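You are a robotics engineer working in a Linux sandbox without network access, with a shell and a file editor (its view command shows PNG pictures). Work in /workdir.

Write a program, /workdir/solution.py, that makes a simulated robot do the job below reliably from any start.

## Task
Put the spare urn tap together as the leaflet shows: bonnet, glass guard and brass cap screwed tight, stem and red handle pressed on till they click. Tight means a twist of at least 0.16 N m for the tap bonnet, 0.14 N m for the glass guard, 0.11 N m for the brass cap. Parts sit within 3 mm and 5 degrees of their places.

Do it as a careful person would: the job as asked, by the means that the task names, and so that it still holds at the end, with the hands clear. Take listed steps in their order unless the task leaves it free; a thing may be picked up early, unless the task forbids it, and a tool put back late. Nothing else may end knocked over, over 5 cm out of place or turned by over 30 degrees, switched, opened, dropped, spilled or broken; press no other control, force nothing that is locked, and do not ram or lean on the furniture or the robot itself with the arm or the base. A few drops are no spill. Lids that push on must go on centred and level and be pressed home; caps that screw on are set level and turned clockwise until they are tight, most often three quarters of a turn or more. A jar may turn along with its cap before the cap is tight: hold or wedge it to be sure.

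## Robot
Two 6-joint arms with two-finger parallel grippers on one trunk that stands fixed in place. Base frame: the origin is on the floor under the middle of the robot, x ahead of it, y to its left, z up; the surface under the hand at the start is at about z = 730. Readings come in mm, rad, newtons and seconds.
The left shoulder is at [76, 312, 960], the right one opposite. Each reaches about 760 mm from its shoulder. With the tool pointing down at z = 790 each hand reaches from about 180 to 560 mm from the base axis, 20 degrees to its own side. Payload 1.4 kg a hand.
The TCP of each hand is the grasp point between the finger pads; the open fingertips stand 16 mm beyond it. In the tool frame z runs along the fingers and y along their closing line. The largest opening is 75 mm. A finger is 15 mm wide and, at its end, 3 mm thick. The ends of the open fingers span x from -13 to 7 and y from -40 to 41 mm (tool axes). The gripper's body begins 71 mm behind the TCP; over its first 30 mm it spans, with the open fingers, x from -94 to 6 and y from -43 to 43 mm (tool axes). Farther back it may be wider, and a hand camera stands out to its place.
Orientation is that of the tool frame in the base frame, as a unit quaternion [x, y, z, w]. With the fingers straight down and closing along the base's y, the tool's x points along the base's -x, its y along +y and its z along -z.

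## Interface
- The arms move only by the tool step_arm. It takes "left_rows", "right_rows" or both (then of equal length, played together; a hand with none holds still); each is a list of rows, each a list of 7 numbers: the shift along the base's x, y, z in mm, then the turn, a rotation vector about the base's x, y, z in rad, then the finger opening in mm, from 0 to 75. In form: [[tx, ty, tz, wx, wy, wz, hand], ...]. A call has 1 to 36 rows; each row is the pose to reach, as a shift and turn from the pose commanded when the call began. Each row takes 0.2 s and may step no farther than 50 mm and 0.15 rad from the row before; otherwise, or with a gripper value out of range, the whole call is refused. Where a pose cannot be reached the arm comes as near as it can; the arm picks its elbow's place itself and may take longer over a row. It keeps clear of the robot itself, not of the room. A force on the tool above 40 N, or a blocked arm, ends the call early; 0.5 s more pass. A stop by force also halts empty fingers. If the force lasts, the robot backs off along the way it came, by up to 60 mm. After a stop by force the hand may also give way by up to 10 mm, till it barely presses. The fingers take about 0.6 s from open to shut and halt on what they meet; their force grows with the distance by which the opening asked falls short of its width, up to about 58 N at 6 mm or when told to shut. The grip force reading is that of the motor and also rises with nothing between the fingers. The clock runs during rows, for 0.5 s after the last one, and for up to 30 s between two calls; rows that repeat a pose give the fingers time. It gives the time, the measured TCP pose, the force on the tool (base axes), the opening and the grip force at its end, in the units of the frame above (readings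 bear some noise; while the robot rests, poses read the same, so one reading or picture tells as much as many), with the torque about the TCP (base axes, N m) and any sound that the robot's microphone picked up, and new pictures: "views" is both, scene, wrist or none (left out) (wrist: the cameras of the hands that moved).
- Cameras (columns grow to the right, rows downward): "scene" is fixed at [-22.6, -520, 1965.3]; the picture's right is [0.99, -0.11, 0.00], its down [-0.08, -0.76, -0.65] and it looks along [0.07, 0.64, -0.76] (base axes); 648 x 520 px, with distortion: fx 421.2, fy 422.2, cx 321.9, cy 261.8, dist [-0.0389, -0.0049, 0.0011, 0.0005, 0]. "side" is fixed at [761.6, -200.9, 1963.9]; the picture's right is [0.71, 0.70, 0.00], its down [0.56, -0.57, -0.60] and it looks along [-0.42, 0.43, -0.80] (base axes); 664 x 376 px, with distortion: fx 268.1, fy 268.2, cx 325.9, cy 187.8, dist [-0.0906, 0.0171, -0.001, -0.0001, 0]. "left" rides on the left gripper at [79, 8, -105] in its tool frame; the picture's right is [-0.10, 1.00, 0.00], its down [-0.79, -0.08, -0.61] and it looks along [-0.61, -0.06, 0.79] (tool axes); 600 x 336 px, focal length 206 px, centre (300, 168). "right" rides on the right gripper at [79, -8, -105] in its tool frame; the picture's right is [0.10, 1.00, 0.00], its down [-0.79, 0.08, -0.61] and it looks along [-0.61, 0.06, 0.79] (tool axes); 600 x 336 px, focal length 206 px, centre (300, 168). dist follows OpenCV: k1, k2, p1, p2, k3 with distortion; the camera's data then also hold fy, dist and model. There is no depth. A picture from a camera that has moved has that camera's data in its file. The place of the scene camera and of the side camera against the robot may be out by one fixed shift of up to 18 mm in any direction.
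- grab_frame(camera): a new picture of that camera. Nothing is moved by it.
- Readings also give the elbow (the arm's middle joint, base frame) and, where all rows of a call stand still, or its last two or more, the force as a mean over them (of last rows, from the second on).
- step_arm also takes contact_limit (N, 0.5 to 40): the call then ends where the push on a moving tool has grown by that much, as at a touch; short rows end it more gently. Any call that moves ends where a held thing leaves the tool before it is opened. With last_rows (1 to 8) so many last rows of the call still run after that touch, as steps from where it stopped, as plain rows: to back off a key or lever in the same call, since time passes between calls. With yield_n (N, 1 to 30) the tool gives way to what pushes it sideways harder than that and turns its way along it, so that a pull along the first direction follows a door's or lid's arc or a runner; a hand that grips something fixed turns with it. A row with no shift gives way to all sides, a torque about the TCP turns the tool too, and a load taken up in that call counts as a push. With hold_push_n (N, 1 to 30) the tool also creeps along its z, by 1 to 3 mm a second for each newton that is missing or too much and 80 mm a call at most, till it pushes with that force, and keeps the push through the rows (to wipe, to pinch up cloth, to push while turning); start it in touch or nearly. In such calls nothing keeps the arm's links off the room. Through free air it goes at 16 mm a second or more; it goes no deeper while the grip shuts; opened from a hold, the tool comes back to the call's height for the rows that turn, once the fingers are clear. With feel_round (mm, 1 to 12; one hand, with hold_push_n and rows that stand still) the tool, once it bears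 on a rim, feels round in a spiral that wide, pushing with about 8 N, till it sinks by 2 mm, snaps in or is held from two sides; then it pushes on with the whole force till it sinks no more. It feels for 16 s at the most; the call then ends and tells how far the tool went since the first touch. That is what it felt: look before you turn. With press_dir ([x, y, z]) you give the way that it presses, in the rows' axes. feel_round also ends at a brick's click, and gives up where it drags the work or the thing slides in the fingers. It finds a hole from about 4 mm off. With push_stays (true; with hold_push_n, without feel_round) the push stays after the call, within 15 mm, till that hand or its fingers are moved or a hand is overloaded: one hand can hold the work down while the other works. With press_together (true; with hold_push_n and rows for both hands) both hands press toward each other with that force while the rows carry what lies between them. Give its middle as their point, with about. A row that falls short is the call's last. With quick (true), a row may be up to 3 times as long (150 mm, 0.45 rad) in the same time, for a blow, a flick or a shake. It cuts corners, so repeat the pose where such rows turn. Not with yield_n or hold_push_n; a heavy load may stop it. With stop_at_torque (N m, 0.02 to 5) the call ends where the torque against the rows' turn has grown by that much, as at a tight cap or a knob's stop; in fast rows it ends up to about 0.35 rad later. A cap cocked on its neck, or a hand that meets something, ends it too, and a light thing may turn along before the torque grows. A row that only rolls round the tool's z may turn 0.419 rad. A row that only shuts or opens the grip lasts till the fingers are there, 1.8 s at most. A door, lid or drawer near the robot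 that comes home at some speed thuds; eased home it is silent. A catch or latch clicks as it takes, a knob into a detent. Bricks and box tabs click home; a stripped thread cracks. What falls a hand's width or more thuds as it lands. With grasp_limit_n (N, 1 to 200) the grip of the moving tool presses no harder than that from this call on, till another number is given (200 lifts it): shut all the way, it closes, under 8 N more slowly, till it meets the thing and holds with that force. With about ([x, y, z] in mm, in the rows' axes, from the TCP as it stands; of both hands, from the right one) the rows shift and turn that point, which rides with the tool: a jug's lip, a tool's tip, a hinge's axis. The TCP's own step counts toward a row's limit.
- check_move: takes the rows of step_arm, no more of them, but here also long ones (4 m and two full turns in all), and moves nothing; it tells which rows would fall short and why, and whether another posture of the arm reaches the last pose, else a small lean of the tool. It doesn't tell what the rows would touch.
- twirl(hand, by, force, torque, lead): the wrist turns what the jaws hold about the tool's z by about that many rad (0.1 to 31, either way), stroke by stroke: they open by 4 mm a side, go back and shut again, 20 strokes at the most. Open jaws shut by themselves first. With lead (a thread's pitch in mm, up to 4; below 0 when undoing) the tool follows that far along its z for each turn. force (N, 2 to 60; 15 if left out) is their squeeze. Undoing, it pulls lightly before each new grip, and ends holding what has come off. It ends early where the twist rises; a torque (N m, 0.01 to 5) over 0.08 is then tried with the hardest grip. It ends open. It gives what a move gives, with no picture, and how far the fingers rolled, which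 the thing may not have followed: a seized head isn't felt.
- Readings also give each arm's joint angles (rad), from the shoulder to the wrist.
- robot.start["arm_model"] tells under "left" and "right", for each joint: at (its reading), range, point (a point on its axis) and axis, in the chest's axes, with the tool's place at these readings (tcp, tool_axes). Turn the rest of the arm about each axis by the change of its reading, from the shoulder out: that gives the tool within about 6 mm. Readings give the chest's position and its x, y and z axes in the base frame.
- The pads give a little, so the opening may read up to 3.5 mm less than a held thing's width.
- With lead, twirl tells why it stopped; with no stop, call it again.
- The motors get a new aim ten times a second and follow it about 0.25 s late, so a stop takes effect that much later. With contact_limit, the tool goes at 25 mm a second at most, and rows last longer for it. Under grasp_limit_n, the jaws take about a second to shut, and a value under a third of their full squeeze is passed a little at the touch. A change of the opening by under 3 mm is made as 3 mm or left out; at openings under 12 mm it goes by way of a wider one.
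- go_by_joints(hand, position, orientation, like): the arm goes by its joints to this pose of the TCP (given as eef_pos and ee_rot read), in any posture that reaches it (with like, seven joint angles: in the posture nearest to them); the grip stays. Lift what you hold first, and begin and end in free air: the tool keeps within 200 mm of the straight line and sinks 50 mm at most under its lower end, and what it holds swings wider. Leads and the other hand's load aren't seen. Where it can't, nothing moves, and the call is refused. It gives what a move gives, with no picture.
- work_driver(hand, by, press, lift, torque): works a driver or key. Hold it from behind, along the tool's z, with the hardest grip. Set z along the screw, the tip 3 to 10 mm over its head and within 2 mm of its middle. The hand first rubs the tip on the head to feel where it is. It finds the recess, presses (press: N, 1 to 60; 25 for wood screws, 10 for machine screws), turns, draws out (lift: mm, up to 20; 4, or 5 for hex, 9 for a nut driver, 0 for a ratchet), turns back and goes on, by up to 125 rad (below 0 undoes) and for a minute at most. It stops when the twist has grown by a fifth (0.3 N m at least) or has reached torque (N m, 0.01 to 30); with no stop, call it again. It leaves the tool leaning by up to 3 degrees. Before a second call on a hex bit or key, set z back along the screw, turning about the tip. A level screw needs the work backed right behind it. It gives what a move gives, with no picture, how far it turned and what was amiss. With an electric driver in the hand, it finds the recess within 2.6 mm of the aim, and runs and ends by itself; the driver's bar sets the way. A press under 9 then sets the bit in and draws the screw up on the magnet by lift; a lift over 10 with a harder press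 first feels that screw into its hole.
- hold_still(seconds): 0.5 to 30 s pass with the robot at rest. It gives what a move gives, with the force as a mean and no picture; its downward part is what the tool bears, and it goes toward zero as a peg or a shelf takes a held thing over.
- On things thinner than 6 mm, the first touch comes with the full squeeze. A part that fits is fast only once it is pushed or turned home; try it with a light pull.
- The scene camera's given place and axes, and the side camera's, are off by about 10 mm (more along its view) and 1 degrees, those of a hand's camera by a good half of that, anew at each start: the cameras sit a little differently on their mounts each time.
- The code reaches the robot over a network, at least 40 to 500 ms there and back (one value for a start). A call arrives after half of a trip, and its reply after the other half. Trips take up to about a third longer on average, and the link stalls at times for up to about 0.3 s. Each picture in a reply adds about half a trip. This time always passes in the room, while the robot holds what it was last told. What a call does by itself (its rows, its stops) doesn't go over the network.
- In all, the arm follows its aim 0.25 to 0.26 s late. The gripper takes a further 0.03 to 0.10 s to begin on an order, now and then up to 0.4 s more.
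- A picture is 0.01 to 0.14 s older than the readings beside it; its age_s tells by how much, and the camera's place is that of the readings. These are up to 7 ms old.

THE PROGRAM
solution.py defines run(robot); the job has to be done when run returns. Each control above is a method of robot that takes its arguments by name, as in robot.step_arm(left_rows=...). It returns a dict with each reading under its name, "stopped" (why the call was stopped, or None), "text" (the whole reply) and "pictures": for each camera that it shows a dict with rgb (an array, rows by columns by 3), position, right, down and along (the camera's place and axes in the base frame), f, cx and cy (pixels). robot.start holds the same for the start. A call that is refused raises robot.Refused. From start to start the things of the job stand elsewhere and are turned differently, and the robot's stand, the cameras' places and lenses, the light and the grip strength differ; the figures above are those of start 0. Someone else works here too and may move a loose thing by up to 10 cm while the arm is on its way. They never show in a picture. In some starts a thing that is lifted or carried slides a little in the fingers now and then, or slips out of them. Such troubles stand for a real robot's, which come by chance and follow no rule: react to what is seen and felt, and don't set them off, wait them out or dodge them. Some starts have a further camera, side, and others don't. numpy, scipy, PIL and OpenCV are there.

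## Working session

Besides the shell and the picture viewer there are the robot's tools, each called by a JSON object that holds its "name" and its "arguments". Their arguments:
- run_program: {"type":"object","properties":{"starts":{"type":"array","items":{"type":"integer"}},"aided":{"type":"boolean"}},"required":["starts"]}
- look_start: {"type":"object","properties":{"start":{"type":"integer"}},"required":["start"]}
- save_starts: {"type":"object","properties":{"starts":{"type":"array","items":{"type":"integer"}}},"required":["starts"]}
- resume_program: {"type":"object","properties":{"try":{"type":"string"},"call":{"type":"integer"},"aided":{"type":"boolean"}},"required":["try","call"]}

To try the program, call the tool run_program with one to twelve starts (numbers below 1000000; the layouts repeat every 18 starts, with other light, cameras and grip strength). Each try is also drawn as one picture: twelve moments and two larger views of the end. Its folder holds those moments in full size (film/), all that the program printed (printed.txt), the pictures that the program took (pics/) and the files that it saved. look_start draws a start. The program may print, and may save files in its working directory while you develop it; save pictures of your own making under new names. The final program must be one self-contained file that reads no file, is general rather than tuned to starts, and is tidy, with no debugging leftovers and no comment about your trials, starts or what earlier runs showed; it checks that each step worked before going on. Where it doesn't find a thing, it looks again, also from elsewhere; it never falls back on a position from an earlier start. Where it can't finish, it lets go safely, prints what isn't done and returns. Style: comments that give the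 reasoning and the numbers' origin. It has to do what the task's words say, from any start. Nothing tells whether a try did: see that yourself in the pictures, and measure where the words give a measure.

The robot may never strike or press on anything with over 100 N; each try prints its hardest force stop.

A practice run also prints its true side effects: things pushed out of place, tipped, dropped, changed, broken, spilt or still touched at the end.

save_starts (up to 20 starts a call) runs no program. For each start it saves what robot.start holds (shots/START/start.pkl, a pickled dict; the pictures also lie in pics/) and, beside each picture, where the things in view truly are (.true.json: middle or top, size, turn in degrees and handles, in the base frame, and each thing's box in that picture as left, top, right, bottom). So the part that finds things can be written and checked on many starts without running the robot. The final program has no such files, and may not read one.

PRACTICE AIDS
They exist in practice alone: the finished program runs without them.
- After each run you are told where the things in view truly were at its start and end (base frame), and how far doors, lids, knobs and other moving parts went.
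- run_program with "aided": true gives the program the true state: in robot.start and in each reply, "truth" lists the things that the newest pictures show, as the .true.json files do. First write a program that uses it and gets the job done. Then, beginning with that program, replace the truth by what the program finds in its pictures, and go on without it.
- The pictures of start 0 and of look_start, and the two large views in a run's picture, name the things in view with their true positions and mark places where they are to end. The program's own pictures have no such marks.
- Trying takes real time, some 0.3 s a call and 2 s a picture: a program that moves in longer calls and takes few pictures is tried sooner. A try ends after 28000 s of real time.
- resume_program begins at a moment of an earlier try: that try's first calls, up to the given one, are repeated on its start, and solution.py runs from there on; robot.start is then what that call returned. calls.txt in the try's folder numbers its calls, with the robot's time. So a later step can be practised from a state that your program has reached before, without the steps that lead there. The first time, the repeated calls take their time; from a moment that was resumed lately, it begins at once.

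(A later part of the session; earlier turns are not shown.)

```bash
cd /workdir; cat src/g_bench.py src/h_plan.py
```

```text
# ----------------------------------------------------------------------------------------------
# The bench: looking, and finding things
# ----------------------------------------------------------------------------------------------
def on_table(shift, rotation):
    """The doubt of a thing that can only slide and turn on the table."""
    return spread([shift, shift, 0.2], np.array([0.02, 0.02, rotation]))


def spots(views, material, size, level, count, middle, extent):
    """The poses at which a patch of this colour and size, at this height, suits the views."""
    cell = np.clip(min(size) / 6, 2, 4)
    xs, ys = (np.arange(-e, e, cell) + m for m, e in zip(middle, extent))
    grid = np.stack([*np.meshgrid(xs, ys), np.full((len(ys), len(xs)), level)], -1)
    votes, weights = 0, 0.4 if len(views) > 1 else 1e-3
    for view in views:
        coarse = view.open_to(grid[::2, ::2].reshape(-1, 3)).reshape(len(ys[::2]), -1)
        coarse = cv2.erode(coarse.astype(np.uint8), None)
        weight = np.kron(coarse, np.ones((2, 2)))[:len(ys), :len(xs)] * (
            200 / norm(grid - view.T[:3, 3], axis=2)) ** 2
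        votes = votes + weight * (sample(view.likeness(material), view.project(grid)) - 0.2)
        weights = weights + weight
    half = int(np.hypot(*size) / 2 / cell) + 5
    u, v = np.meshgrid(*[np.arange(-half, half + 1) * cell] * 2)
    yaws = np.arange(0, 180, 180 if size[0] == size[1] else 7.5) * DEG
    scores = []
    for yaw in yaws:
        beyond = np.maximum(abs(u * np.cos(yaw) + v * np.sin(yaw)) - size[0] / 2,
                            abs(v * np.cos(yaw) - u * np.sin(yaw)) - size[1] / 2)
        inside, rim = beyond <= 0, (beyond > 2) & (beyond < 10)
        scores.append(cv2.filter2D(votes / weights, -1, inside / inside.sum() - rim / rim.sum() / 2,
                                   borderType=cv2.BORDER_CONSTANT))
    scores, found = np.array(scores), []
    while len(found) < count and scores.max() > 0.1:
        k, row, column = np.unravel_index(scores.argmax(), scores.shape)
        found.append(pose(grid[row, column], turn(yaws[k] * Z)))
        scores[:, norm(grid - grid[row, column], axis=2) < max(0.6 * size[0], 15)] = 0
    return found


class Bench:
    AREA = (460, 0), (235, 520)  # middle and half size of the table, up to the leaflet at its back

    def __init__(self, robot):
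        self.robot, self.world = robot, World()
        self.stand = Thing(self.world, "stand", STAND)
        self.boards = [Thing(self.world, "board", shape) for shape in BOARDS]
        self.parts = {name: Thing(self.world, name, shape) for name, shape in PARTS.items()}
        self.arms = [Arm(self, side) for side in ("left", "right")]
        self.probe = Thing(self.world, "probe", None)
        self.cameras = [Thing(self.world, "view", None) for _ in range(16)]
        self.last_view, self.snaps = None, 0

    def call(self, control, **arguments):
        reply = getattr(self.robot, control)(**arguments)
        for arm in self.arms:
            arm.note(reply)
        self.snaps += reply["text"].partition("heard:")[2].partition("\n")[0].count("snap")
        return reply

    def other(self, arm):
        return self.arms[arm is self.arms[0]]

    def thing(self, name):
        return self.stand if name == "stand" else self.parts[name]

    def obstacles(self, *but):
        return [thing for thing in [self.stand, *self.boards, *self.parts.values()]
                if thing.known and not isinstance(thing.holder, Arm) and thing not in but]

    def snap(self, arm):
        """A new picture. The filter goes on improving the poses of the last sixteen."""
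        view = View(self.robot.grab_frame(camera=arm.side)["pictures"][arm.side], arm.camera.T)
        view.camera = self.cameras.pop(0)
        self.cameras.append(view.camera)
        view.camera.mark(arm.camera)
        view.arm = arm
        other = self.other(arm)
        view.hands = [(arm.shape, inv(arm.camera.local)),
                      (bulk(round(other.opening)), inv(view.T) @ other.T)]
        self.last_view = view
        return self.stage(view)

    def stage(self, view):
        """Brings a view's pose and screens up to date with the estimates."""
        view.T = view.camera.T
        view.screens = [(shape, view.T @ T) for shape, T in view.hands] + [
            (thing.shape, thing.T) for thing in [self.stand, *self.boards, *self.parts.values()]
            if thing.known]
        return view

    def sight(self, view, thing, least=0.4, starts=(None,)):
        """Learns from a thing's edges in a view, if they are where they can be."""
        depth = carry(inv(self.stage(view).T), thing.place)[2]
        if not thing.known or depth < 40 or not view.within(
                view.project(thing.place), -view.f * thing.shape.radius / depth / 2):
            return Fit(thing.shape, [], thing.T, np.eye(6), reaches=())
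        fit = max((self.world.fit(thing, view, start) for start in starts),
                  key=lambda fit: fit.support)
        fit.good = fit.support >= least and fit.seen >= 0.15
        if fit.good:
            self.world.learn(thing, view.camera, fit, thing.holder is view.arm)
        return fit

    def look(self, arm):
        """A picture, with its pose set right by the stand and the boards in it."""
        view = self.snap(arm)
        for thing in sorted([self.stand, *self.boards], key=lambda t: norm(t.place - arm.place)):
            fit = self.sight(view, thing)
            if fit.seen > 0.6 and fit.support < 0.3:  # it may have been moved
                self.find_fixture(view, thing, thing.place[:2], (130, 130))
        return self.stage(view)

    def calibrate(self, arm):
        """Finds the camera's seat on the hand from the outline of the fingers."""
        view = self.snap(arm)
        fingers = Thing(self.world, "fingers", Shape(finger_solids(arm.opening)))
        fingers.put(arm.T, spread(0.1, 0.02), arm)
        doubt = self.world.doubt(fingers, arm.camera)
        fits = []
        for depth in (-10, 0, 10):  # the seat is least sure along the line of sight
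            start = shifted(arm.T, view.T[:3, 2] * depth)
            view.screens = [(Shape([PALM]), start)]
            fits.append(Fit(fingers.shape, [view], arm.T, doubt, start,
                            (20, 14, 10, 7, 5, 3.1, 3.1, 3.1)))
        fit = max(fits, key=lambda f: f.support)
        if fit.support > 0.4:
            self.world.learn(fingers, arm.camera, fit)
        return fit

    def viewpoint(self, arm, point, distance, azimuth, tilt, roll=0.0, off=18 * DEG, aside=0.0):
        """The tool's pose for seeing a point just beyond the fingertips, which are 33 degrees
        off the tool's z as seen from the camera."""
        R = facing(azimuth, tilt, roll)
        sight = turn(-off * Y) @ [0, np.sin(aside), np.cos(aside)]
        return pose(point - R @ (distance * sight + arm.camera.local[:3, 3]), R)

    def vantage(self, arm, points, merit, distances, ignored=()):
        """The tool's pose from which its camera sees these points best; merit rates the lines of
        sight. None if there is no such pose."""
        middle, other, things = points.mean(0), self.other(arm), self.obstacles()
        bodies = other.body(other.T)
        tools = np.array([
            self.viewpoint(arm, middle, distance, arm.azimuth(middle) + azimuth * DEG, tilt * DEG,
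                           aside=aside * DEG) for distance, azimuth, tilt, aside in
            product(distances, range(-75, 76, 15), range(-15, 70, 12), (-35, 0, 35))])
        sights = middle - (tools @ arm.camera.local)[:, :3, 3]
        scores = merit(sights / norm(sights, axis=1)[:, None]) / norm(sights, axis=1)
        scores *= ramp(arm.chain.room(arm.chain.solve(tools)), 0.1, 0.3)
        probe, best, chosen = copy(self.last_view), 0, None
        for k in np.argsort(-scores):
            T = tools[k]
            if scores[k] <= best:
                break
            if arm.apart(T, bodies) < 30 or arm.clearance(T, arm.opening, things) < 20:
                continue
            probe.T = T @ arm.camera.local
            probe.screens = [(arm.shape, T), (bulk(round(other.opening)), other.T)] + [
                (thing.shape, thing.T) for thing in things if thing not in ignored]
            score = scores[k] * probe.open_to(points).mean() ** 2
            if score > best:
                best, chosen = score, T
        return chosen

    def find_fixture(self, view, thing, middle, extent):
        """Seeks the stand or a board by its plate's colour, and learns from the best fit."""
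        material, corners = thing.shape.solids[0]
        size, top = np.ptp(corners, axis=0)[:2], corners[:, 2].max()
        best, least = None, 0.45
        for spot in spots([view], material, size, TABLE + top, 1, middle, extent):
            # The stand may face any way; the boards lie with their pegs as seen from the robot.
            yaw = wrap(heading(spot[:3, 0]), np.pi)
            for more in np.arange(4 if thing is self.stand else 1) * np.pi / 2:
                self.probe.put(pose([*spot[:2, 3], TABLE], turn((yaw + more) * Z)), on_table(0, 0))
                lean = self.world.doubt(self.probe, view.camera) * np.c_[[0, 0, 1, 1, 1, 0]]
                fit = Fit(thing.shape, [view], self.probe.T, np.c_[on_table(8, 4), lean],
                          reaches=(12, 9, 7, 5, 4, 3, 2, 1.5, 1.5))
                if fit.support > least and fit.seen > 0.35:
                    best, least = fit, fit.support
        if best is not None:
            thing.put(pose([*best.T[:2, 3], TABLE], turn(heading(best.T[:3, 0]) * Z)),
                      on_table(40, 10))
            self.world.learn(thing, view.camera, best)
            self.stage(view)

    def ground(self, point):
        """The height of what a part at this point would rest on."""
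        for fixture in [self.stand, *self.boards]:
            corners = fixture.shape.solids[0][1]
            if fixture.known and (abs(carry(inv(fixture.T), point)) < corners.max(0))[:2].all():
                return TABLE + corners[:, 2].max() + 0.2
        return TABLE

    def guesses(self, part, views, middle, extent, count):
        """Poses in which a part may stand or lie, going by the colours in some views."""
        shape, material = part.shape, part.shape.materials[0]
        length, width = np.ptp(shape.corners[:, 2]), np.ptp(shape.corners[:, 0])
        slim = 2 * np.median(norm(shape.skin[:, :2], axis=1))
        squat = bool(length < 2.2 * width)
        ways = []
        for T in spots(views, material, (slim, slim) if squat else (length, slim),
                       TABLE + 6 + width / 2, count, middle, extent):
            lying = [turn(a * Z) for a in np.arange(0, 360, 30) * DEG] if squat else [
                T[:3, :3], T[:3, :3] @ turn(np.pi * Z)]
            # The handle lies on its wide face, across which its x runs.
            ways += [(T, R @ turn(np.pi / 2 * Y) @ turn(np.pi / 2 * Z), width) for R in lying]
        for T in spots(views, material, (slim, slim), TABLE + 6 + length / 2,
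                       count if squat else 2, middle, extent):
            leans = [turn(20 * DEG * turn(a * Z) @ X) for a in np.arange(0, 360, 90) * DEG]
            ways += [(T, R, length) for R in [np.eye(3), turn(np.pi * X)] + leans * squat]
        poses = [pose([*T[:2, 3], self.ground(T[:3, 3]) + tall / 2], R) for T, R, tall in ways]
        return [T for T in poses if T[0, 3] < self.AREA[0][0] + self.AREA[1][0] and all(
            thing.shape.distance(carry(inv(thing.T), T[None, :3, 3]))[0] > 0
            for thing in self.obstacles(part))]

    def search(self, part, views, middle=AREA[0], extent=AREA[1], count=3):
        """Fits of a loose part in some views, best first."""
        part.known, was_known = False, part.known
        for view in views:
            self.stage(view)

        def fit(guess, start, reaches, most, number):
            near = sorted((view for view in views if view.open_to(guess[None, :3, 3])[0]),
                          key=lambda view: norm(view.T[:3, 3] - guess[:3, 3]))[:number]
            # A thing's turn about its own axis hardly shows, so that is left as guessed.
            found = Fit(part.shape, near, guess, spread(4, np.array([12, 12, 1]), guess[:3, :3]),
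                        start, reaches, most)
            found.guess = guess
            return found

        def rests(T):
            low = carry(T, part.shape.hull)[:, 2].min()
            return TABLE - 4 < low < self.ground(T[:3, 3]) + 12

        def best(fits, count):
            kept = []
            for found in sorted(fits, key=lambda found: -found.support):
                if found.seen > 0.4 and rests(found.T) and not any(
                        norm(found.T[:3, 3] - other.T[:3, 3]) < 2
                        and angle(found.T[:3, 2], other.T[:3, 2]) < 10 * DEG for other in kept):
                    kept.append(found)
            return kept[:count]

        guesses = self.guesses(part, views, middle, extent, count) + [part.T] * was_known
        fits = best([fit(guess, guess, (7, 5, 3), 70, 2) for guess in guesses], 5)
        # The ends may have been mixed up, or the fit may hang on an edge beside the true one.
        starts = [(f.guess, f.T) for f in fits] + [(f.T @ FLIP, f.T @ FLIP) for f in fits[:2]] + [
            (f.guess, shifted(f.T, 5 * way)) for f in fits[:2] for way in (Z, -Z)]
        fits = [fit(*start, (6, 4, 3, 2, 2, 1.5, 1.5), 150, 3) for start in starts]
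        part.known = was_known
        return best(fits, 8)
# ----------------------------------------------------------------------------------------------
# The steps of the leaflet, and the choice of how to hold each part
# ----------------------------------------------------------------------------------------------
class Step:
    """How one part is fitted. Heights are in mm above the table.

    neck is the axis that it goes on, and home the height of its middle once it is fitted. gates
    are the tight places on its way down, as (what it meets, that thing's point, the height on
    the part's own axis that meets it). grips are the heights on its axis where it can be held,
    each with a cost. finish is "drop", "click" or "screw"."""

    def __init__(self, name, neck, home, gates, grips, squeeze, finish, tight=0.0):
        self.name, self.neck, self.home, self.gates = name, neck, home, gates
        self.grips, self.squeeze, self.finish, self.tight = grips, squeeze, finish, tight


STEPS = [
    Step("seat", TAP_NECK, 80, [("stand", TAP_NECK, -10)], {9: 0, 6: 0.5}, 12, "drop"),
    Step("stem", TAP_NECK, 105, [("seat", 14.1 * Z, -28.1)],
         {1: 0, 10: 0, 20: 0.3, -9: 0.3}, 40, "click"),
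    Step("spring", TAP_NECK, 105, [("stem", 28.1 * Z, -7.9)], {4: 0, 6: 0.3}, 10, "drop"),
    Step("bonnet", TAP_NECK, 98, [("stem", 28.1 * Z, 15), ("stand", TAP_NECK, -19.9)],
         {-7: 0, 17: 1}, 25, "screw", 0.16),
    Step("handle", TAP_NECK, 147, [("stem", 28.1 * Z, -27.9)], {5: 0, 16: 0.3, -5: 0.3}, 40,
         "click"),
    Step("bush", GLASS_NECK, 91, [("stand", GLASS_NECK, -6.8)], {6: 0}, 5, "drop"),
    Step("tube", GLASS_NECK, 132, [("bush", 6.8 * Z, -45)], {15: 0, 30: 0.2, 0: 0.3}, 15, "drop"),
    Step("guard", GLASS_NECK, 130, [("tube", 45 * Z, -48.3), ("stand", GLASS_NECK, -48.3)],
         {5: 0, 20: 0.3, 33: 0.8}, 35, "screw", 0.14),
    Step("cap", GLASS_NECK, 176, [("guard", 48.3 * Z, -8)], {3: 0}, 25, "screw", 0.11)]
HOMES = {"stand": 0, **{step.name: step.home for step in STEPS}}
SPINS = np.array([pose(axes=turn(a * Z)) for a in np.arange(0, 360, 10) * DEG])
REGRASP = 3.0  # the cost of setting a part down and taking it anew


def backed(T, share=1.0):
    """A pose on the way by which the fingers come to a part and leave it: back and up."""
    T = T.copy()
    T[..., :3, 3] += share * (30 * Z - 20 * T[..., :3, 2])
    return T


class Grasp:
    """A way to hold a part. held is the part's pose in the tool's frame, but for its spin."""

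    def __init__(self, arm, held, width, cost=0.0):
        self.arm, self.held, self.width, self.cost = arm, held, width, cost
        self.opening = width + 8

    @classmethod
    def all(cls, arms, step):
        """The pads close across the part's axis, whose lower end leans from the fingers' way
        toward the camera. The deeper the part lies between the pads, the safer it is."""
        skin, grasps = PARTS[step.name].skin, []
        for height, cost in step.grips.items():
            for spin in SPINS[:10:9] if step.name == "handle" else SPINS[:1]:
                width = np.ptp(skin[abs(skin[:, 2] - height) < 5] @ spin[1, :3])
                hand = bulk(round(width))
                for lean, depth in product(np.arange(-172.5, 180, 7.5), (8, 11, 13.5)):
                    held = pose((-1.5, 0, depth), turn((lean + 180) * DEG * Y)) @ pose(
                        -height * Z) @ spin
                    # A wider section must stay clear, even if the grip is 2 mm off.
                    if min(hand.distance(carry(held, skin + off * Z)).min() for off in (-2, 2)) > -1:
                        grasps += [cls(arm, held, width, cost + (depth - 8) / 8) for arm in arms]
        return grasps

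    def tools(self, P, spins=SPINS):
        """The tool's poses with the part at P (one pose or a stack), for each spin."""
        return P[..., None, :, :] @ spins @ inv(self.held)

    def strain(self, tools):
        """The cost of tool poses by joints and table alone."""
        chain = self.arm.chain
        q = chain.solve(tools)
        room = chain.room(q)
        corners = bulk(round(self.opening)).hull
        low = (tools[..., 2, :3] @ corners.T).min(-1) + tools[..., 2, 3] - TABLE
        cost = 0.2 / np.maximum(room, 0.01) + 0.5 * q[..., 4] ** 2 + 0.1 * q[..., 5] ** 2
        return np.where((room > 0.08) & (low > 0.5), cost, np.inf)

    def crowding(self, T, things):
        """The cost of the hand's nearness to things, at T and on its way there."""
        cost = 0.0
        for at in (T, backed(T, 0.3), backed(T)):
            for thing in things:
                gap = self.arm.clearance(at, self.opening, [thing], floor=0)
                if thing.shape in BOARDS:  # the fingertips may come close to what a part lies on
                    gap = min(gap + 3.5, 2 + self.arm.clearance(
                        at, self.opening, [thing], floor=0, above=TABLE + BOARD_TOP + 2))
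                if gap < (-4 if thing.name in PARTS and thing.holder is None else 2):
                    return np.inf
                cost = max(cost, max(0, 6 - gap) ** 2 / 8)
        return cost

    def best(self, poses, things, spins=SPINS, limit=np.inf):
        """The cheapest spin for holding the part at all these poses: its cost, and the tool's
        pose at the last of them."""
        tools = self.tools(np.array(poses), spins)
        strain = self.strain(np.concatenate([tools, backed(tools[-1:])])).max(0)
        best = np.inf, None
        for k in np.argsort(strain):
            if strain[k] >= min(limit, best[0]):
                break
            cost = strain[k] + self.crowding(tools[-1, k], things)
            if cost < best[0]:
                best = cost, tools[-1, k]
        return best


class Plan:
    """How a part gets from where it lies to its place: in one grasp, or by way of the table.

    The necks are far out, so the hand must lean forward there by 30 degrees or more. A part that
    can't be taken in such a grasp is first laid on the free table, turned to suit."""

    def __init__(self, bench, step):
        self.bench, self.step, self.part = bench, step, bench.parts[step.name]
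        self.things = bench.obstacles(self.part)
        self.grasps = Grasp.all(bench.arms, step)
        self.spins = SPINS[::18] if step.name == "handle" else SPINS
        self.rests = self.free_rests()
        own = np.array([grasp.cost for grasp in self.grasps])[:, None]
        self.rest_costs = np.array([grasp.strain(grasp.tools(self.rests, self.spins)).min(1)
                                    for grasp in self.grasps]) + own
        self.final = np.array([self.fitting(grasp)[0] for grasp in self.grasps])
        self.to_go = self.final
        for _ in range(3):
            self.worth = REGRASP + (self.rest_costs + self.to_go[:, None]).min(0)
            self.to_go = np.minimum(self.final, (self.rest_costs + self.worth).min(1))

    def free_rests(self):
        """Poses in which the part can be left on the free table in front of the boards."""
        corners = self.part.shape.corners
        ways = [turn(a * Z) @ turn(np.pi / 2 * Y) @ turn(np.pi / 2 * Z)
                for a in np.arange(0, 360, 30) * DEG]
        if np.ptp(corners[:, 2]) < 1.5 * np.ptp(corners[:, 0]):
            ways.append(np.eye(3))
        places = [np.array([x, y, TABLE]) for x, y in
                  ((290, 0), (300, 170), (300, -170), (310, 300), (310, -300))]
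        return np.array([pose(place - (corners @ R[2]).min() * Z, R) for R in ways
                         for place in places if all(
            thing.shape.distance(carry(inv(thing.T), [place]))[0] > 60 for thing in self.things)])

    def at_height(self, height):
        return self.bench.stand.T @ pose([*self.step.neck[:2], height])

    def lowest(self, grasp):
        """The height of the part's middle when it is home or the fingers are on the neck."""
        if self.step.finish == "screw":  # it goes over its neck
            return self.step.home
        tips = carry(inv(grasp.held), gripper(round(grasp.width)).corners)
        tips = tips[norm(tips[:, :2], axis=1) < 30]
        return max(self.step.home, self.step.neck[2] + 2 - tips[:, 2].min())

    def fitting(self, grasp):
        """The cost of fitting the part in this grasp, and the tool's pose at the end of it."""
        lean = angle(-grasp.held[:3, 2], Z)
        if lean > 100 * DEG:
            return np.inf, None
        thing, point, meets = self.step.gates[-1]
        depth = HOMES[thing] + point[2] - meets - self.lowest(grasp)
        if depth < 2:  # it would be let go before it is in
            return np.inf, None
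        thing, point, _ = self.step.gates[0]
        top = HOMES[thing] + point[2] - self.part.shape.corners[:, 2].min()
        cost, T = grasp.best([self.at_height(top + 20), self.at_height(self.lowest(grasp))],
                             self.things, self.spins)
        return cost + lean ** 2 + 2 / depth, T

    def take(self, to_lay=False):
        """The grasp to take the part in, and the tool's pose for it."""
        poses = np.array([shifted(self.part.T, 35 * Z), self.part.T])
        to_go = (self.rest_costs + self.worth).min(1) if to_lay else self.to_go
        bounds = to_go + [grasp.cost + grasp.strain(grasp.tools(poses, self.spins)).max(0).min()
                          for grasp in self.grasps]
        best = np.inf, None, None
        for k in np.argsort(bounds):
            if bounds[k] >= best[0]:
                break
            grasp, rest = self.grasps[k], to_go[k] + self.grasps[k].cost
            cost, T = grasp.best(poses, self.things, self.spins, best[0] - rest)
            if cost + rest < best[0]:
                best = cost + rest, grasp, T
        if best[1] is None:
            raise Trouble(f"no hand can take the {self.part.name} where it lies")
        self.cost = best[0]
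        return best[1:]

    def leave(self, grasp):
        """The cost of going on by way of the table, and the tool's pose for setting down."""
        best = np.inf, None
        for k in np.argsort(self.worth):
            cost, T = grasp.best([self.rests[k]], self.things, self.spins, best[0] - self.worth[k])
            if cost + self.worth[k] < best[0]:
                best = cost + self.worth[k], T
        return best

    def upright(self):
        """The grasps from above or from the side of the part where it stands, and the tool's
        poses and their strain for each spin."""
        for grasp in self.grasps:
            if grasp.held[2, 2] < -0.2:
                tools = grasp.tools(self.part.T, self.spins)
                yield grasp, tools, grasp.strain(np.array([tools, backed(tools)])).max(0)

    def pushing(self):
        """The grasp, and the tool's pose, in which a push strains the soft wrist least."""
        choices = [(grasp.cost + cost + grasp.arm.chain.leverage(T, self.part.place) / 20, grasp, T)
                   for grasp, tools, strain in self.upright()
                   for T, cost in zip(tools, strain) if cost < np.inf]
        best = np.inf, None, None
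        for cost, grasp, T in sorted(choices, key=lambda choice: choice[0]):
            if cost < best[0]:
                best = min(best, (cost + grasp.crowding(T, self.things), grasp, T),
                           key=lambda choice: choice[0])
        if best[1] is None:
            raise Trouble(f"no hand can press on the {self.part.name}")
        return best[1:]

    def turning(self):
        """The grasp that allows the longest stroke, and the tool's poses along it, clockwise."""
        def longest(costs):
            runs = [list(takewhile(lambda k: costs[k] < 4, range(first, first - 12, -1)))
                    for first in range(len(costs))]
            run = min(runs, key=lambda run: sum(costs[k] / 6 - 1 for k in run))
            return sum(costs[k] / 6 - 1 for k in run), run

        choices = [(longest(strain)[0] + 2 * grasp.cost, grasp, tools, strain)
                   for grasp, tools, strain in self.upright()]
        best = 0, None, []
        for bound, grasp, tools, strain in sorted(choices, key=lambda choice: choice[0])[:40]:
            if bound < best[0] - 0.5:
                cost, run = longest([cost + grasp.crowding(T, self.things) if cost < 4 else cost
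                                     for T, cost in zip(tools, strain)])
                best = min(best, (cost + 2 * grasp.cost, grasp, tools[run]),
                           key=lambda choice: choice[0])
        if len(best[2]) < 3:
            raise Trouble(f"no hand can turn the {self.part.name}")
        return best[1:]
```

```bash
cd /workdir; cat src/i_find.py src/j_handle.py src/k_fit.py
```

```text
# ----------------------------------------------------------------------------------------------
# Finding the stand and the parts
# ----------------------------------------------------------------------------------------------
def home(arm):
    return pose([270, arm.sign * 380, 930], facing(0))


def go(arm, T, opening=None):
    """Travels, after sending the other arm home if it is in the way."""
    other = arm.bench.other(arm)
    bodies = other.body(other.T)
    if min(arm.apart(P, bodies) for P in arm.sweep(arm.T, T)[2:] + [T]) < 25 and not other.load:
        other.travel(home(other))
    arm.travel(T, opening)


def peek(arm, point, distance, azimuth, tilt):
    """A look at a point, from farther off or leaning more than asked where that is needed."""
    bench = arm.bench
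    tools = (bench.viewpoint(arm, np.array(point), distance + back, azimuth * DEG,
                             (tilt + more) * DEG)
             for back in range(0, 100, 15) for more in range(0, 45, 5))
    for T in tools:
        if arm.room(T) > 0.1 and arm.clearance(T, arm.opening, bench.obstacles()) > 25:
            go(arm, T)
            break
    return bench.look(arm)


def survey(bench):
    """Finds the fixtures, and then the parts, in a round of pictures by each hand."""
    for arm in bench.arms:
        arm.play(arm.sweep(arm.aim, home(arm)))
        for opening in (75, 20):
            arm.grip(opening)
            bench.calibrate(arm)
        arm.grip(0)
    for arm, board in zip(bench.arms, bench.boards):
        for x, y in ((540, 110), (540, 240), (480, 20), (600, 180)):
            if not (board.known and bench.stand.known):
                view = peek(arm, (x, arm.sign * y, TABLE), 400, -arm.sign * 15, 15)
                if not board.known:
                    bench.find_fixture(view, board, (480, arm.sign * 220), (230, 280))
                if not bench.stand.known:
                    bench.find_fixture(view, bench.stand, *bench.AREA)
        if not (board.known and bench.stand.known):
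            raise Trouble("the stand or a board is not in sight")
        arm.travel(home(arm))
    # The tube stands tall in its cup, and is hard to see from afar.
    bench.parts["tube"].put(bench.boards[1].T @ pose(TUBE_CUP + 45 * Z), spread(1, 2))
    views = sum((tour(arm, board) for arm, board in zip(bench.arms, bench.boards)), [])
    # What is easy to tell goes first, so that it isn't taken for something else.
    for name in ("handle", "bush", "cap", "bonnet", "seat", "stem", "guard", "tube", "spring"):
        part = bench.parts[name]
        fits = scan(bench, part, views)
        part.leads = [fit.T[:3, 3] for fit in fits]
        if fits and fits[0].support > 0.3 and not part.known:
            part.put(fits[0].T, spread(2, 5))


def scan(bench, part, views):
    """Fits of a part anywhere on the table. Much looks like chrome, so more spots are tried."""
    return bench.search(part, views, count=7 if part.shape.materials == ["chrome"] else 3)


def tour(arm, board):
    """Pictures of a board, of the table around it and of the stand's near side."""
    side, stand = arm.sign, arm.bench.stand
    views = [peek(arm, board.place + [x, side * y, 0], 230, side * azimuth, 5 + x / 5)
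             for x, y, azimuth in ((60, 50, 20), (-60, 50, 15), (-60, -50, -15), (60, -50, -15),
                                   (0, 0, 0))]
    views.append(peek(arm, stand.place + 20 * Z, 300, -side * 35, 15))
    views.append(peek(arm, stand.place + 40 * Z, 240, -side * 50, 40))
    arm.travel(home(arm))
    return views


def close_looks(bench, part, middle):
    """Two pictures of a place from near by, with lines of sight well apart."""
    arm = min(bench.arms, key=lambda arm: norm(arm.chain.base - middle) + 1e3 * len(arm.load))
    reach = min(part.shape.radius, 25)
    points = middle + box((-reach, reach), (-reach, reach), (5,))
    views = []

    def merit(sights):
        steep = np.exp(-((sights[:, 2] + 0.75) / 0.3) ** 2)  # some 50 degrees down
        return steep * np.prod([ramp(1 - sights @ unit(middle - view.T[:3, 3]), -0.02, 0.35)
                                for view in views], axis=0)

    for _ in range(2):
        T = bench.vantage(arm, points, merit, (150, 180, 220, 280), [part])
        if T is not None:
            go(arm, T)
            views.append(bench.look(arm))
    return views


def plainness(part):
    """The share of a part's outline that shows as edges in near views, at the least. Glass and
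    mirroring metal show little of theirs, but a spring's is all small streaks."""
    return {"tube": 0.12, "guard": 0.28, "seat": 0.33, "stem": 0.38}.get(part.name, 0.44)


def identify(bench, part, views, middle):
    """Puts the part where near views show it, the right way round; False if they don't."""
    fits = bench.search(part, views, middle[:2], (40, 40))
    fits = [fit for fit in fits[:5] if fit.support > max(plainness(part), 0.6 * fits[0].support)]
    if not fits:
        return False
    poses = [fit.T for fit in fits]
    costs = sum(misfits(part.shape, poses, view) for view in views)
    T = poses[np.argmin(costs - [2 * fit.support for fit in fits])]
    if part.name in ("spring", "tube") and T[2, 2] < 0:  # their two ends are alike
        T = T @ FLIP
    part.put(T, spread(2, 5))
    for view in views:
        bench.sight(view, part, 0.6 * plainness(part))
    return True


def follow(bench, part, leads):
    """Looks closely at one place after another, and around each, till the part is found."""
    tried = []
    while leads and len(tried) < 5:
        middle = leads.pop(0)
        if any(norm(middle - place) < 20 for place in tried):
            continue
        tried.append(middle)
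        views = close_looks(bench, part, middle)
        if identify(bench, part, views, middle):
            return True
        part.known = False
        leads = [fit.T[:3, 3] for fit in bench.search(part, views, middle[:2], (150, 150), 5)[:1]
                 if fit.support > 0.7 * plainness(part)] + leads
    return False


def locate(bench, part):
    """Makes sure of where a loose part is and which way round; if need be, by a new search of
    each half of the table."""
    leads, part.leads = [part.place] * part.known + part.leads, []
    last = leads[0][1] if leads else 0
    if follow(bench, part, leads):
        return
    for arm, board in sorted(zip(bench.arms, bench.boards), key=lambda pair: -pair[0].sign * last):
        views = tour(arm, board) + [
            peek(arm, (x, arm.sign * y, TABLE), 250, arm.sign * azimuth, tilt)
            for x, y, azimuth, tilt in ((560, 420, 10, 10), (330, 380, 0, 0), (320, 200, -25, 0),
                                        (340, 20, -50, 0), (630, 60, -25, 25))]
        if follow(bench, part, [fit.T[:3, 3] for fit in scan(bench, part, views)]):
            return
    raise Trouble(f"the {part.name} is not in sight")
# ----------------------------------------------------------------------------------------------
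# Taking and laying down parts
# ----------------------------------------------------------------------------------------------
def slack(arm, shift, rotation):
    """The doubt of a part between the pads, which leave it free only in their own plane."""
    return spread([shift, 0.1, shift], rotation * np.array([0.15, 1, 0.15]), arm.T[:3, :3])


def see_held(bench, view, part):
    """Fits a held part, also as it would be if it had swung between the pads."""
    tool = part.holder.T
    starts = [turned_about(part.T, tool[:3, 3] + 10 * tool[:3, 2], turn(a * DEG * tool[:3, 1]))
              for a in (0, -9, 9)]
    return bench.sight(view, part, 0.6 * plainness(part), starts)


def clasp(part, grasp, squeeze):
    """Shuts the fingers on a part."""
    arm = grasp.arm
    arm.grip(0, squeeze)
    if not 0.7 * grasp.width - 1 < arm.opening < grasp.width + 2.5:  # pads and rubber give
        let_go(arm)
        raise Trouble(f"the fingers missed the {part.name}")


def let_go(arm):
    """Opens the hand and draws it back."""
    for part in arm.load:
        part.put(part.T, spread(1, 2))
    arm.grip(arm.opening + 9)
    arm.slide(backed(arm.T), step=10)


def reach_for(bench, part, grasp, T):
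    """Brings the open fingers round a part, looking again and again, as it may be moved."""
    arm, planned, loose = grasp.arm, part.T, part.holder is None

    def goal(share):
        R = swing(planned[:3, 2], part.T[:3, 2]) @ T[:3, :3]
        return backed(pose(part.place - R @ grasp.held[:3, 3], R), share)

    def seen():
        part.loosen(spread(0.5, 1) if loose else spread(0.1, 0.3))
        return bench.sight(bench.look(arm), part, 0.55 * plainness(part)).good or not loose

    go(arm, goal(1), grasp.opening)
    there = seen()
    if there:
        arm.slide(goal(0.45), step=10)
        there = seen()
    if not there:
        arm.slide(goal(1), step=10)
        raise Trouble(f"the {part.name} is not where it was")
    arm.glide(goal(0.12), step=5)
    seen()
    # A thin part that lies is held best with the fingertips right down on what it lies on.
    deeper = 2 * (abs(part.T[2, 2]) < 0.7 and grasp.width < 18)
    if not arm.glide(shifted(goal(0), -deeper * Z), step=2.5):
        arm.relax()  # pressing would drag the board along


def take(bench, part, grasp, T, squeeze):
    arm = grasp.arm
    reach_for(bench, part, grasp, T)
    clasp(part, grasp, squeeze)
    held = inv(arm.T) @ part.T  # the pads square it up and centre it
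    held[:3, :3] = swing(held[:3, 2], held[:3, 2] * [1, 0, 1]) @ held[:3, :3]
    held[1, 3] = 0
    part.put(arm.T @ held, slack(arm, 1, 3), arm)
    arm.slide(shifted(arm.T, 35 * Z), step=8)
    inspect(bench, part)


def inspect(bench, part):
    """Looks at how the part sits in the hand."""
    part.loosen(slack(part.holder, 1, 3))
    see_held(bench, bench.look(part.holder), part)


def lay(bench, part, T):
    """Sets the part down on the table."""
    arm = part.holder
    go(arm, shifted(T, 20 * Z))
    inspect(bench, part)
    above = carry(part.T, part.shape.corners)[:, 2].min() - TABLE
    if not arm.glide(shifted(arm.T, -(above + 1.5) * Z), step=4):
        arm.relax()
    let_go(arm)
# ----------------------------------------------------------------------------------------------
# Fitting a part
# ----------------------------------------------------------------------------------------------
PECKS = [(0, 0), (0, 0), (1.3, 0), (-1.3, 0), (0, 1.2), (0, -1.2), (2.6, 0), (-2.6, 0)]  # mm


class Fitting:
    """Brings a part that is in the hand down onto its neck, with both hands' cameras watching."""

    def __init__(self, plan, grasp, T):
        self.plan, self.bench, self.step, self.part = plan, plan.bench, plan.step, plan.part
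        self.grasp, self.arm, self.axes = grasp, grasp.arm, T[:3, :3]
        self.observer = None

    @property
    def height(self):
        return self.part.place[2] - self.bench.stand.place[2]

    def gate(self, number):
        """A gate's place, and the height of the part's middle as it gets there."""
        name, point, meets = self.step.gates[number]
        place = carry(self.bench.thing(name).T, point)
        return place, place[2] - self.bench.stand.place[2] - meets

    def tool(self, height, over):
        """The tool's pose with the part upright at this height, over that point."""
        held = self.part.local
        R = swing(self.axes @ held[:3, 2], self.bench.stand.T[:3, 2]) @ self.axes
        return pose([*over[:2], self.bench.stand.place[2] + height] - R @ held[:3, 3], R)

    def post_observer(self, place):
        """The hand's own camera can't tell distance well; the other one looks from the side."""
        bench, other = self.bench, self.bench.other(self.arm)
        own = unit((place - self.arm.camera.place) * [1, 1, 0])
        points = place + lathe([(-3, 8), (10, 8), (20, 8)], sides=4)

        def merit(sights):
            return abs(np.cross(own, sights)[:, 2]) * np.exp(-((sights[:, 2] + 0.45) / 0.5) ** 2)

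        other.grip(0)
        T = bench.vantage(other, points, merit, (150, 180, 220, 280),
                          [bench.thing(gate[0]) for gate in self.step.gates])
        if T is not None:
            other.travel(T)
            self.observer = other

    def watch(self, shift=0.5):
        bench, part = self.bench, self.part
        part.loosen(slack(self.arm, shift, 2 * shift))
        for arm in filter(None, (self.observer, self.arm)):
            view = bench.look(arm)
            for name, _, _ in self.step.gates:
                if name in PARTS:
                    bench.sight(view, bench.parts[name], 0.7 * plainness(bench.parts[name]))
            see_held(bench, view, part)

    def approach(self):
        place, _ = self.gate(0)
        top = place[2] - self.bench.stand.place[2] - self.part.shape.corners[:, 2].min()
        go(self.arm, self.tool(top + 20, place))
        inspect(self.bench, self.part)
        self.arm.slide(self.tool(top + 10, place))
        self.post_observer(place)
        self.watch(2)

    def descend(self, place, meets, until):
        """Goes down through a gate, at first only till a light touch, which gives the part time
        to slide into the chamfer. Returns whether it got to the height asked for."""
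        arm = self.arm
        arm.glide(self.tool(meets + 1, place))
        arm.settle(self.tool(self.height, place), 0.4)
        through = self.tool(max(until, meets - 2), place)
        return (arm.glide(through, step=2) or arm.glide(through, step=2, touch=6)) and arm.glide(
            shifted(arm.T, (until - self.height) * Z), step=3, touch=6)

    def enter(self, number, until):
        """Passes a gate. If the part comes to stand on its rim, it is lifted and tried a little
        beside: first along the own camera's line of sight, where its place is least sure."""
        arm = self.arm
        for along, across in PECKS:
            place, meets = self.gate(number)
            arm.glide(self.tool(meets + 3, place), touch=np.inf if self.height < meets else TOUCH)
            self.watch()
            place, meets = self.gate(number)
            sight = unit((place - arm.camera.place) * [1, 1, 0])
            self.descend(place + along * sight + across * np.cross(Z, sight), meets, until)
            arm.relax()
            self.watch()
            if self.height < meets - 2:
                return
        raise Trouble(f"the {self.part.name} does not go into its place")

    def release(self):
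        """Lets go; the part is then upright on its neck, and only its height is unsure."""
        bench, part = self.bench, self.part
        spin = pose(axes=turn(heading(inv(bench.stand.T)[:3, :3] @ part.T[:3, 0]) * Z))
        part.put(self.plan.at_height(self.height) @ spin, spread([0.3, 0.3, 2], 1), bench.stand)
        let_go(self.arm)

    def run(self):
        self.approach()
        gates = range(len(self.step.gates))
        ends = [self.gate(number)[1] + 4 for number in gates[1:]] + [
            self.plan.lowest(self.grasp) - 2 * (self.step.finish != "drop")]
        for number, until in zip(gates, ends):
            self.enter(number, until)
        self.release()
```

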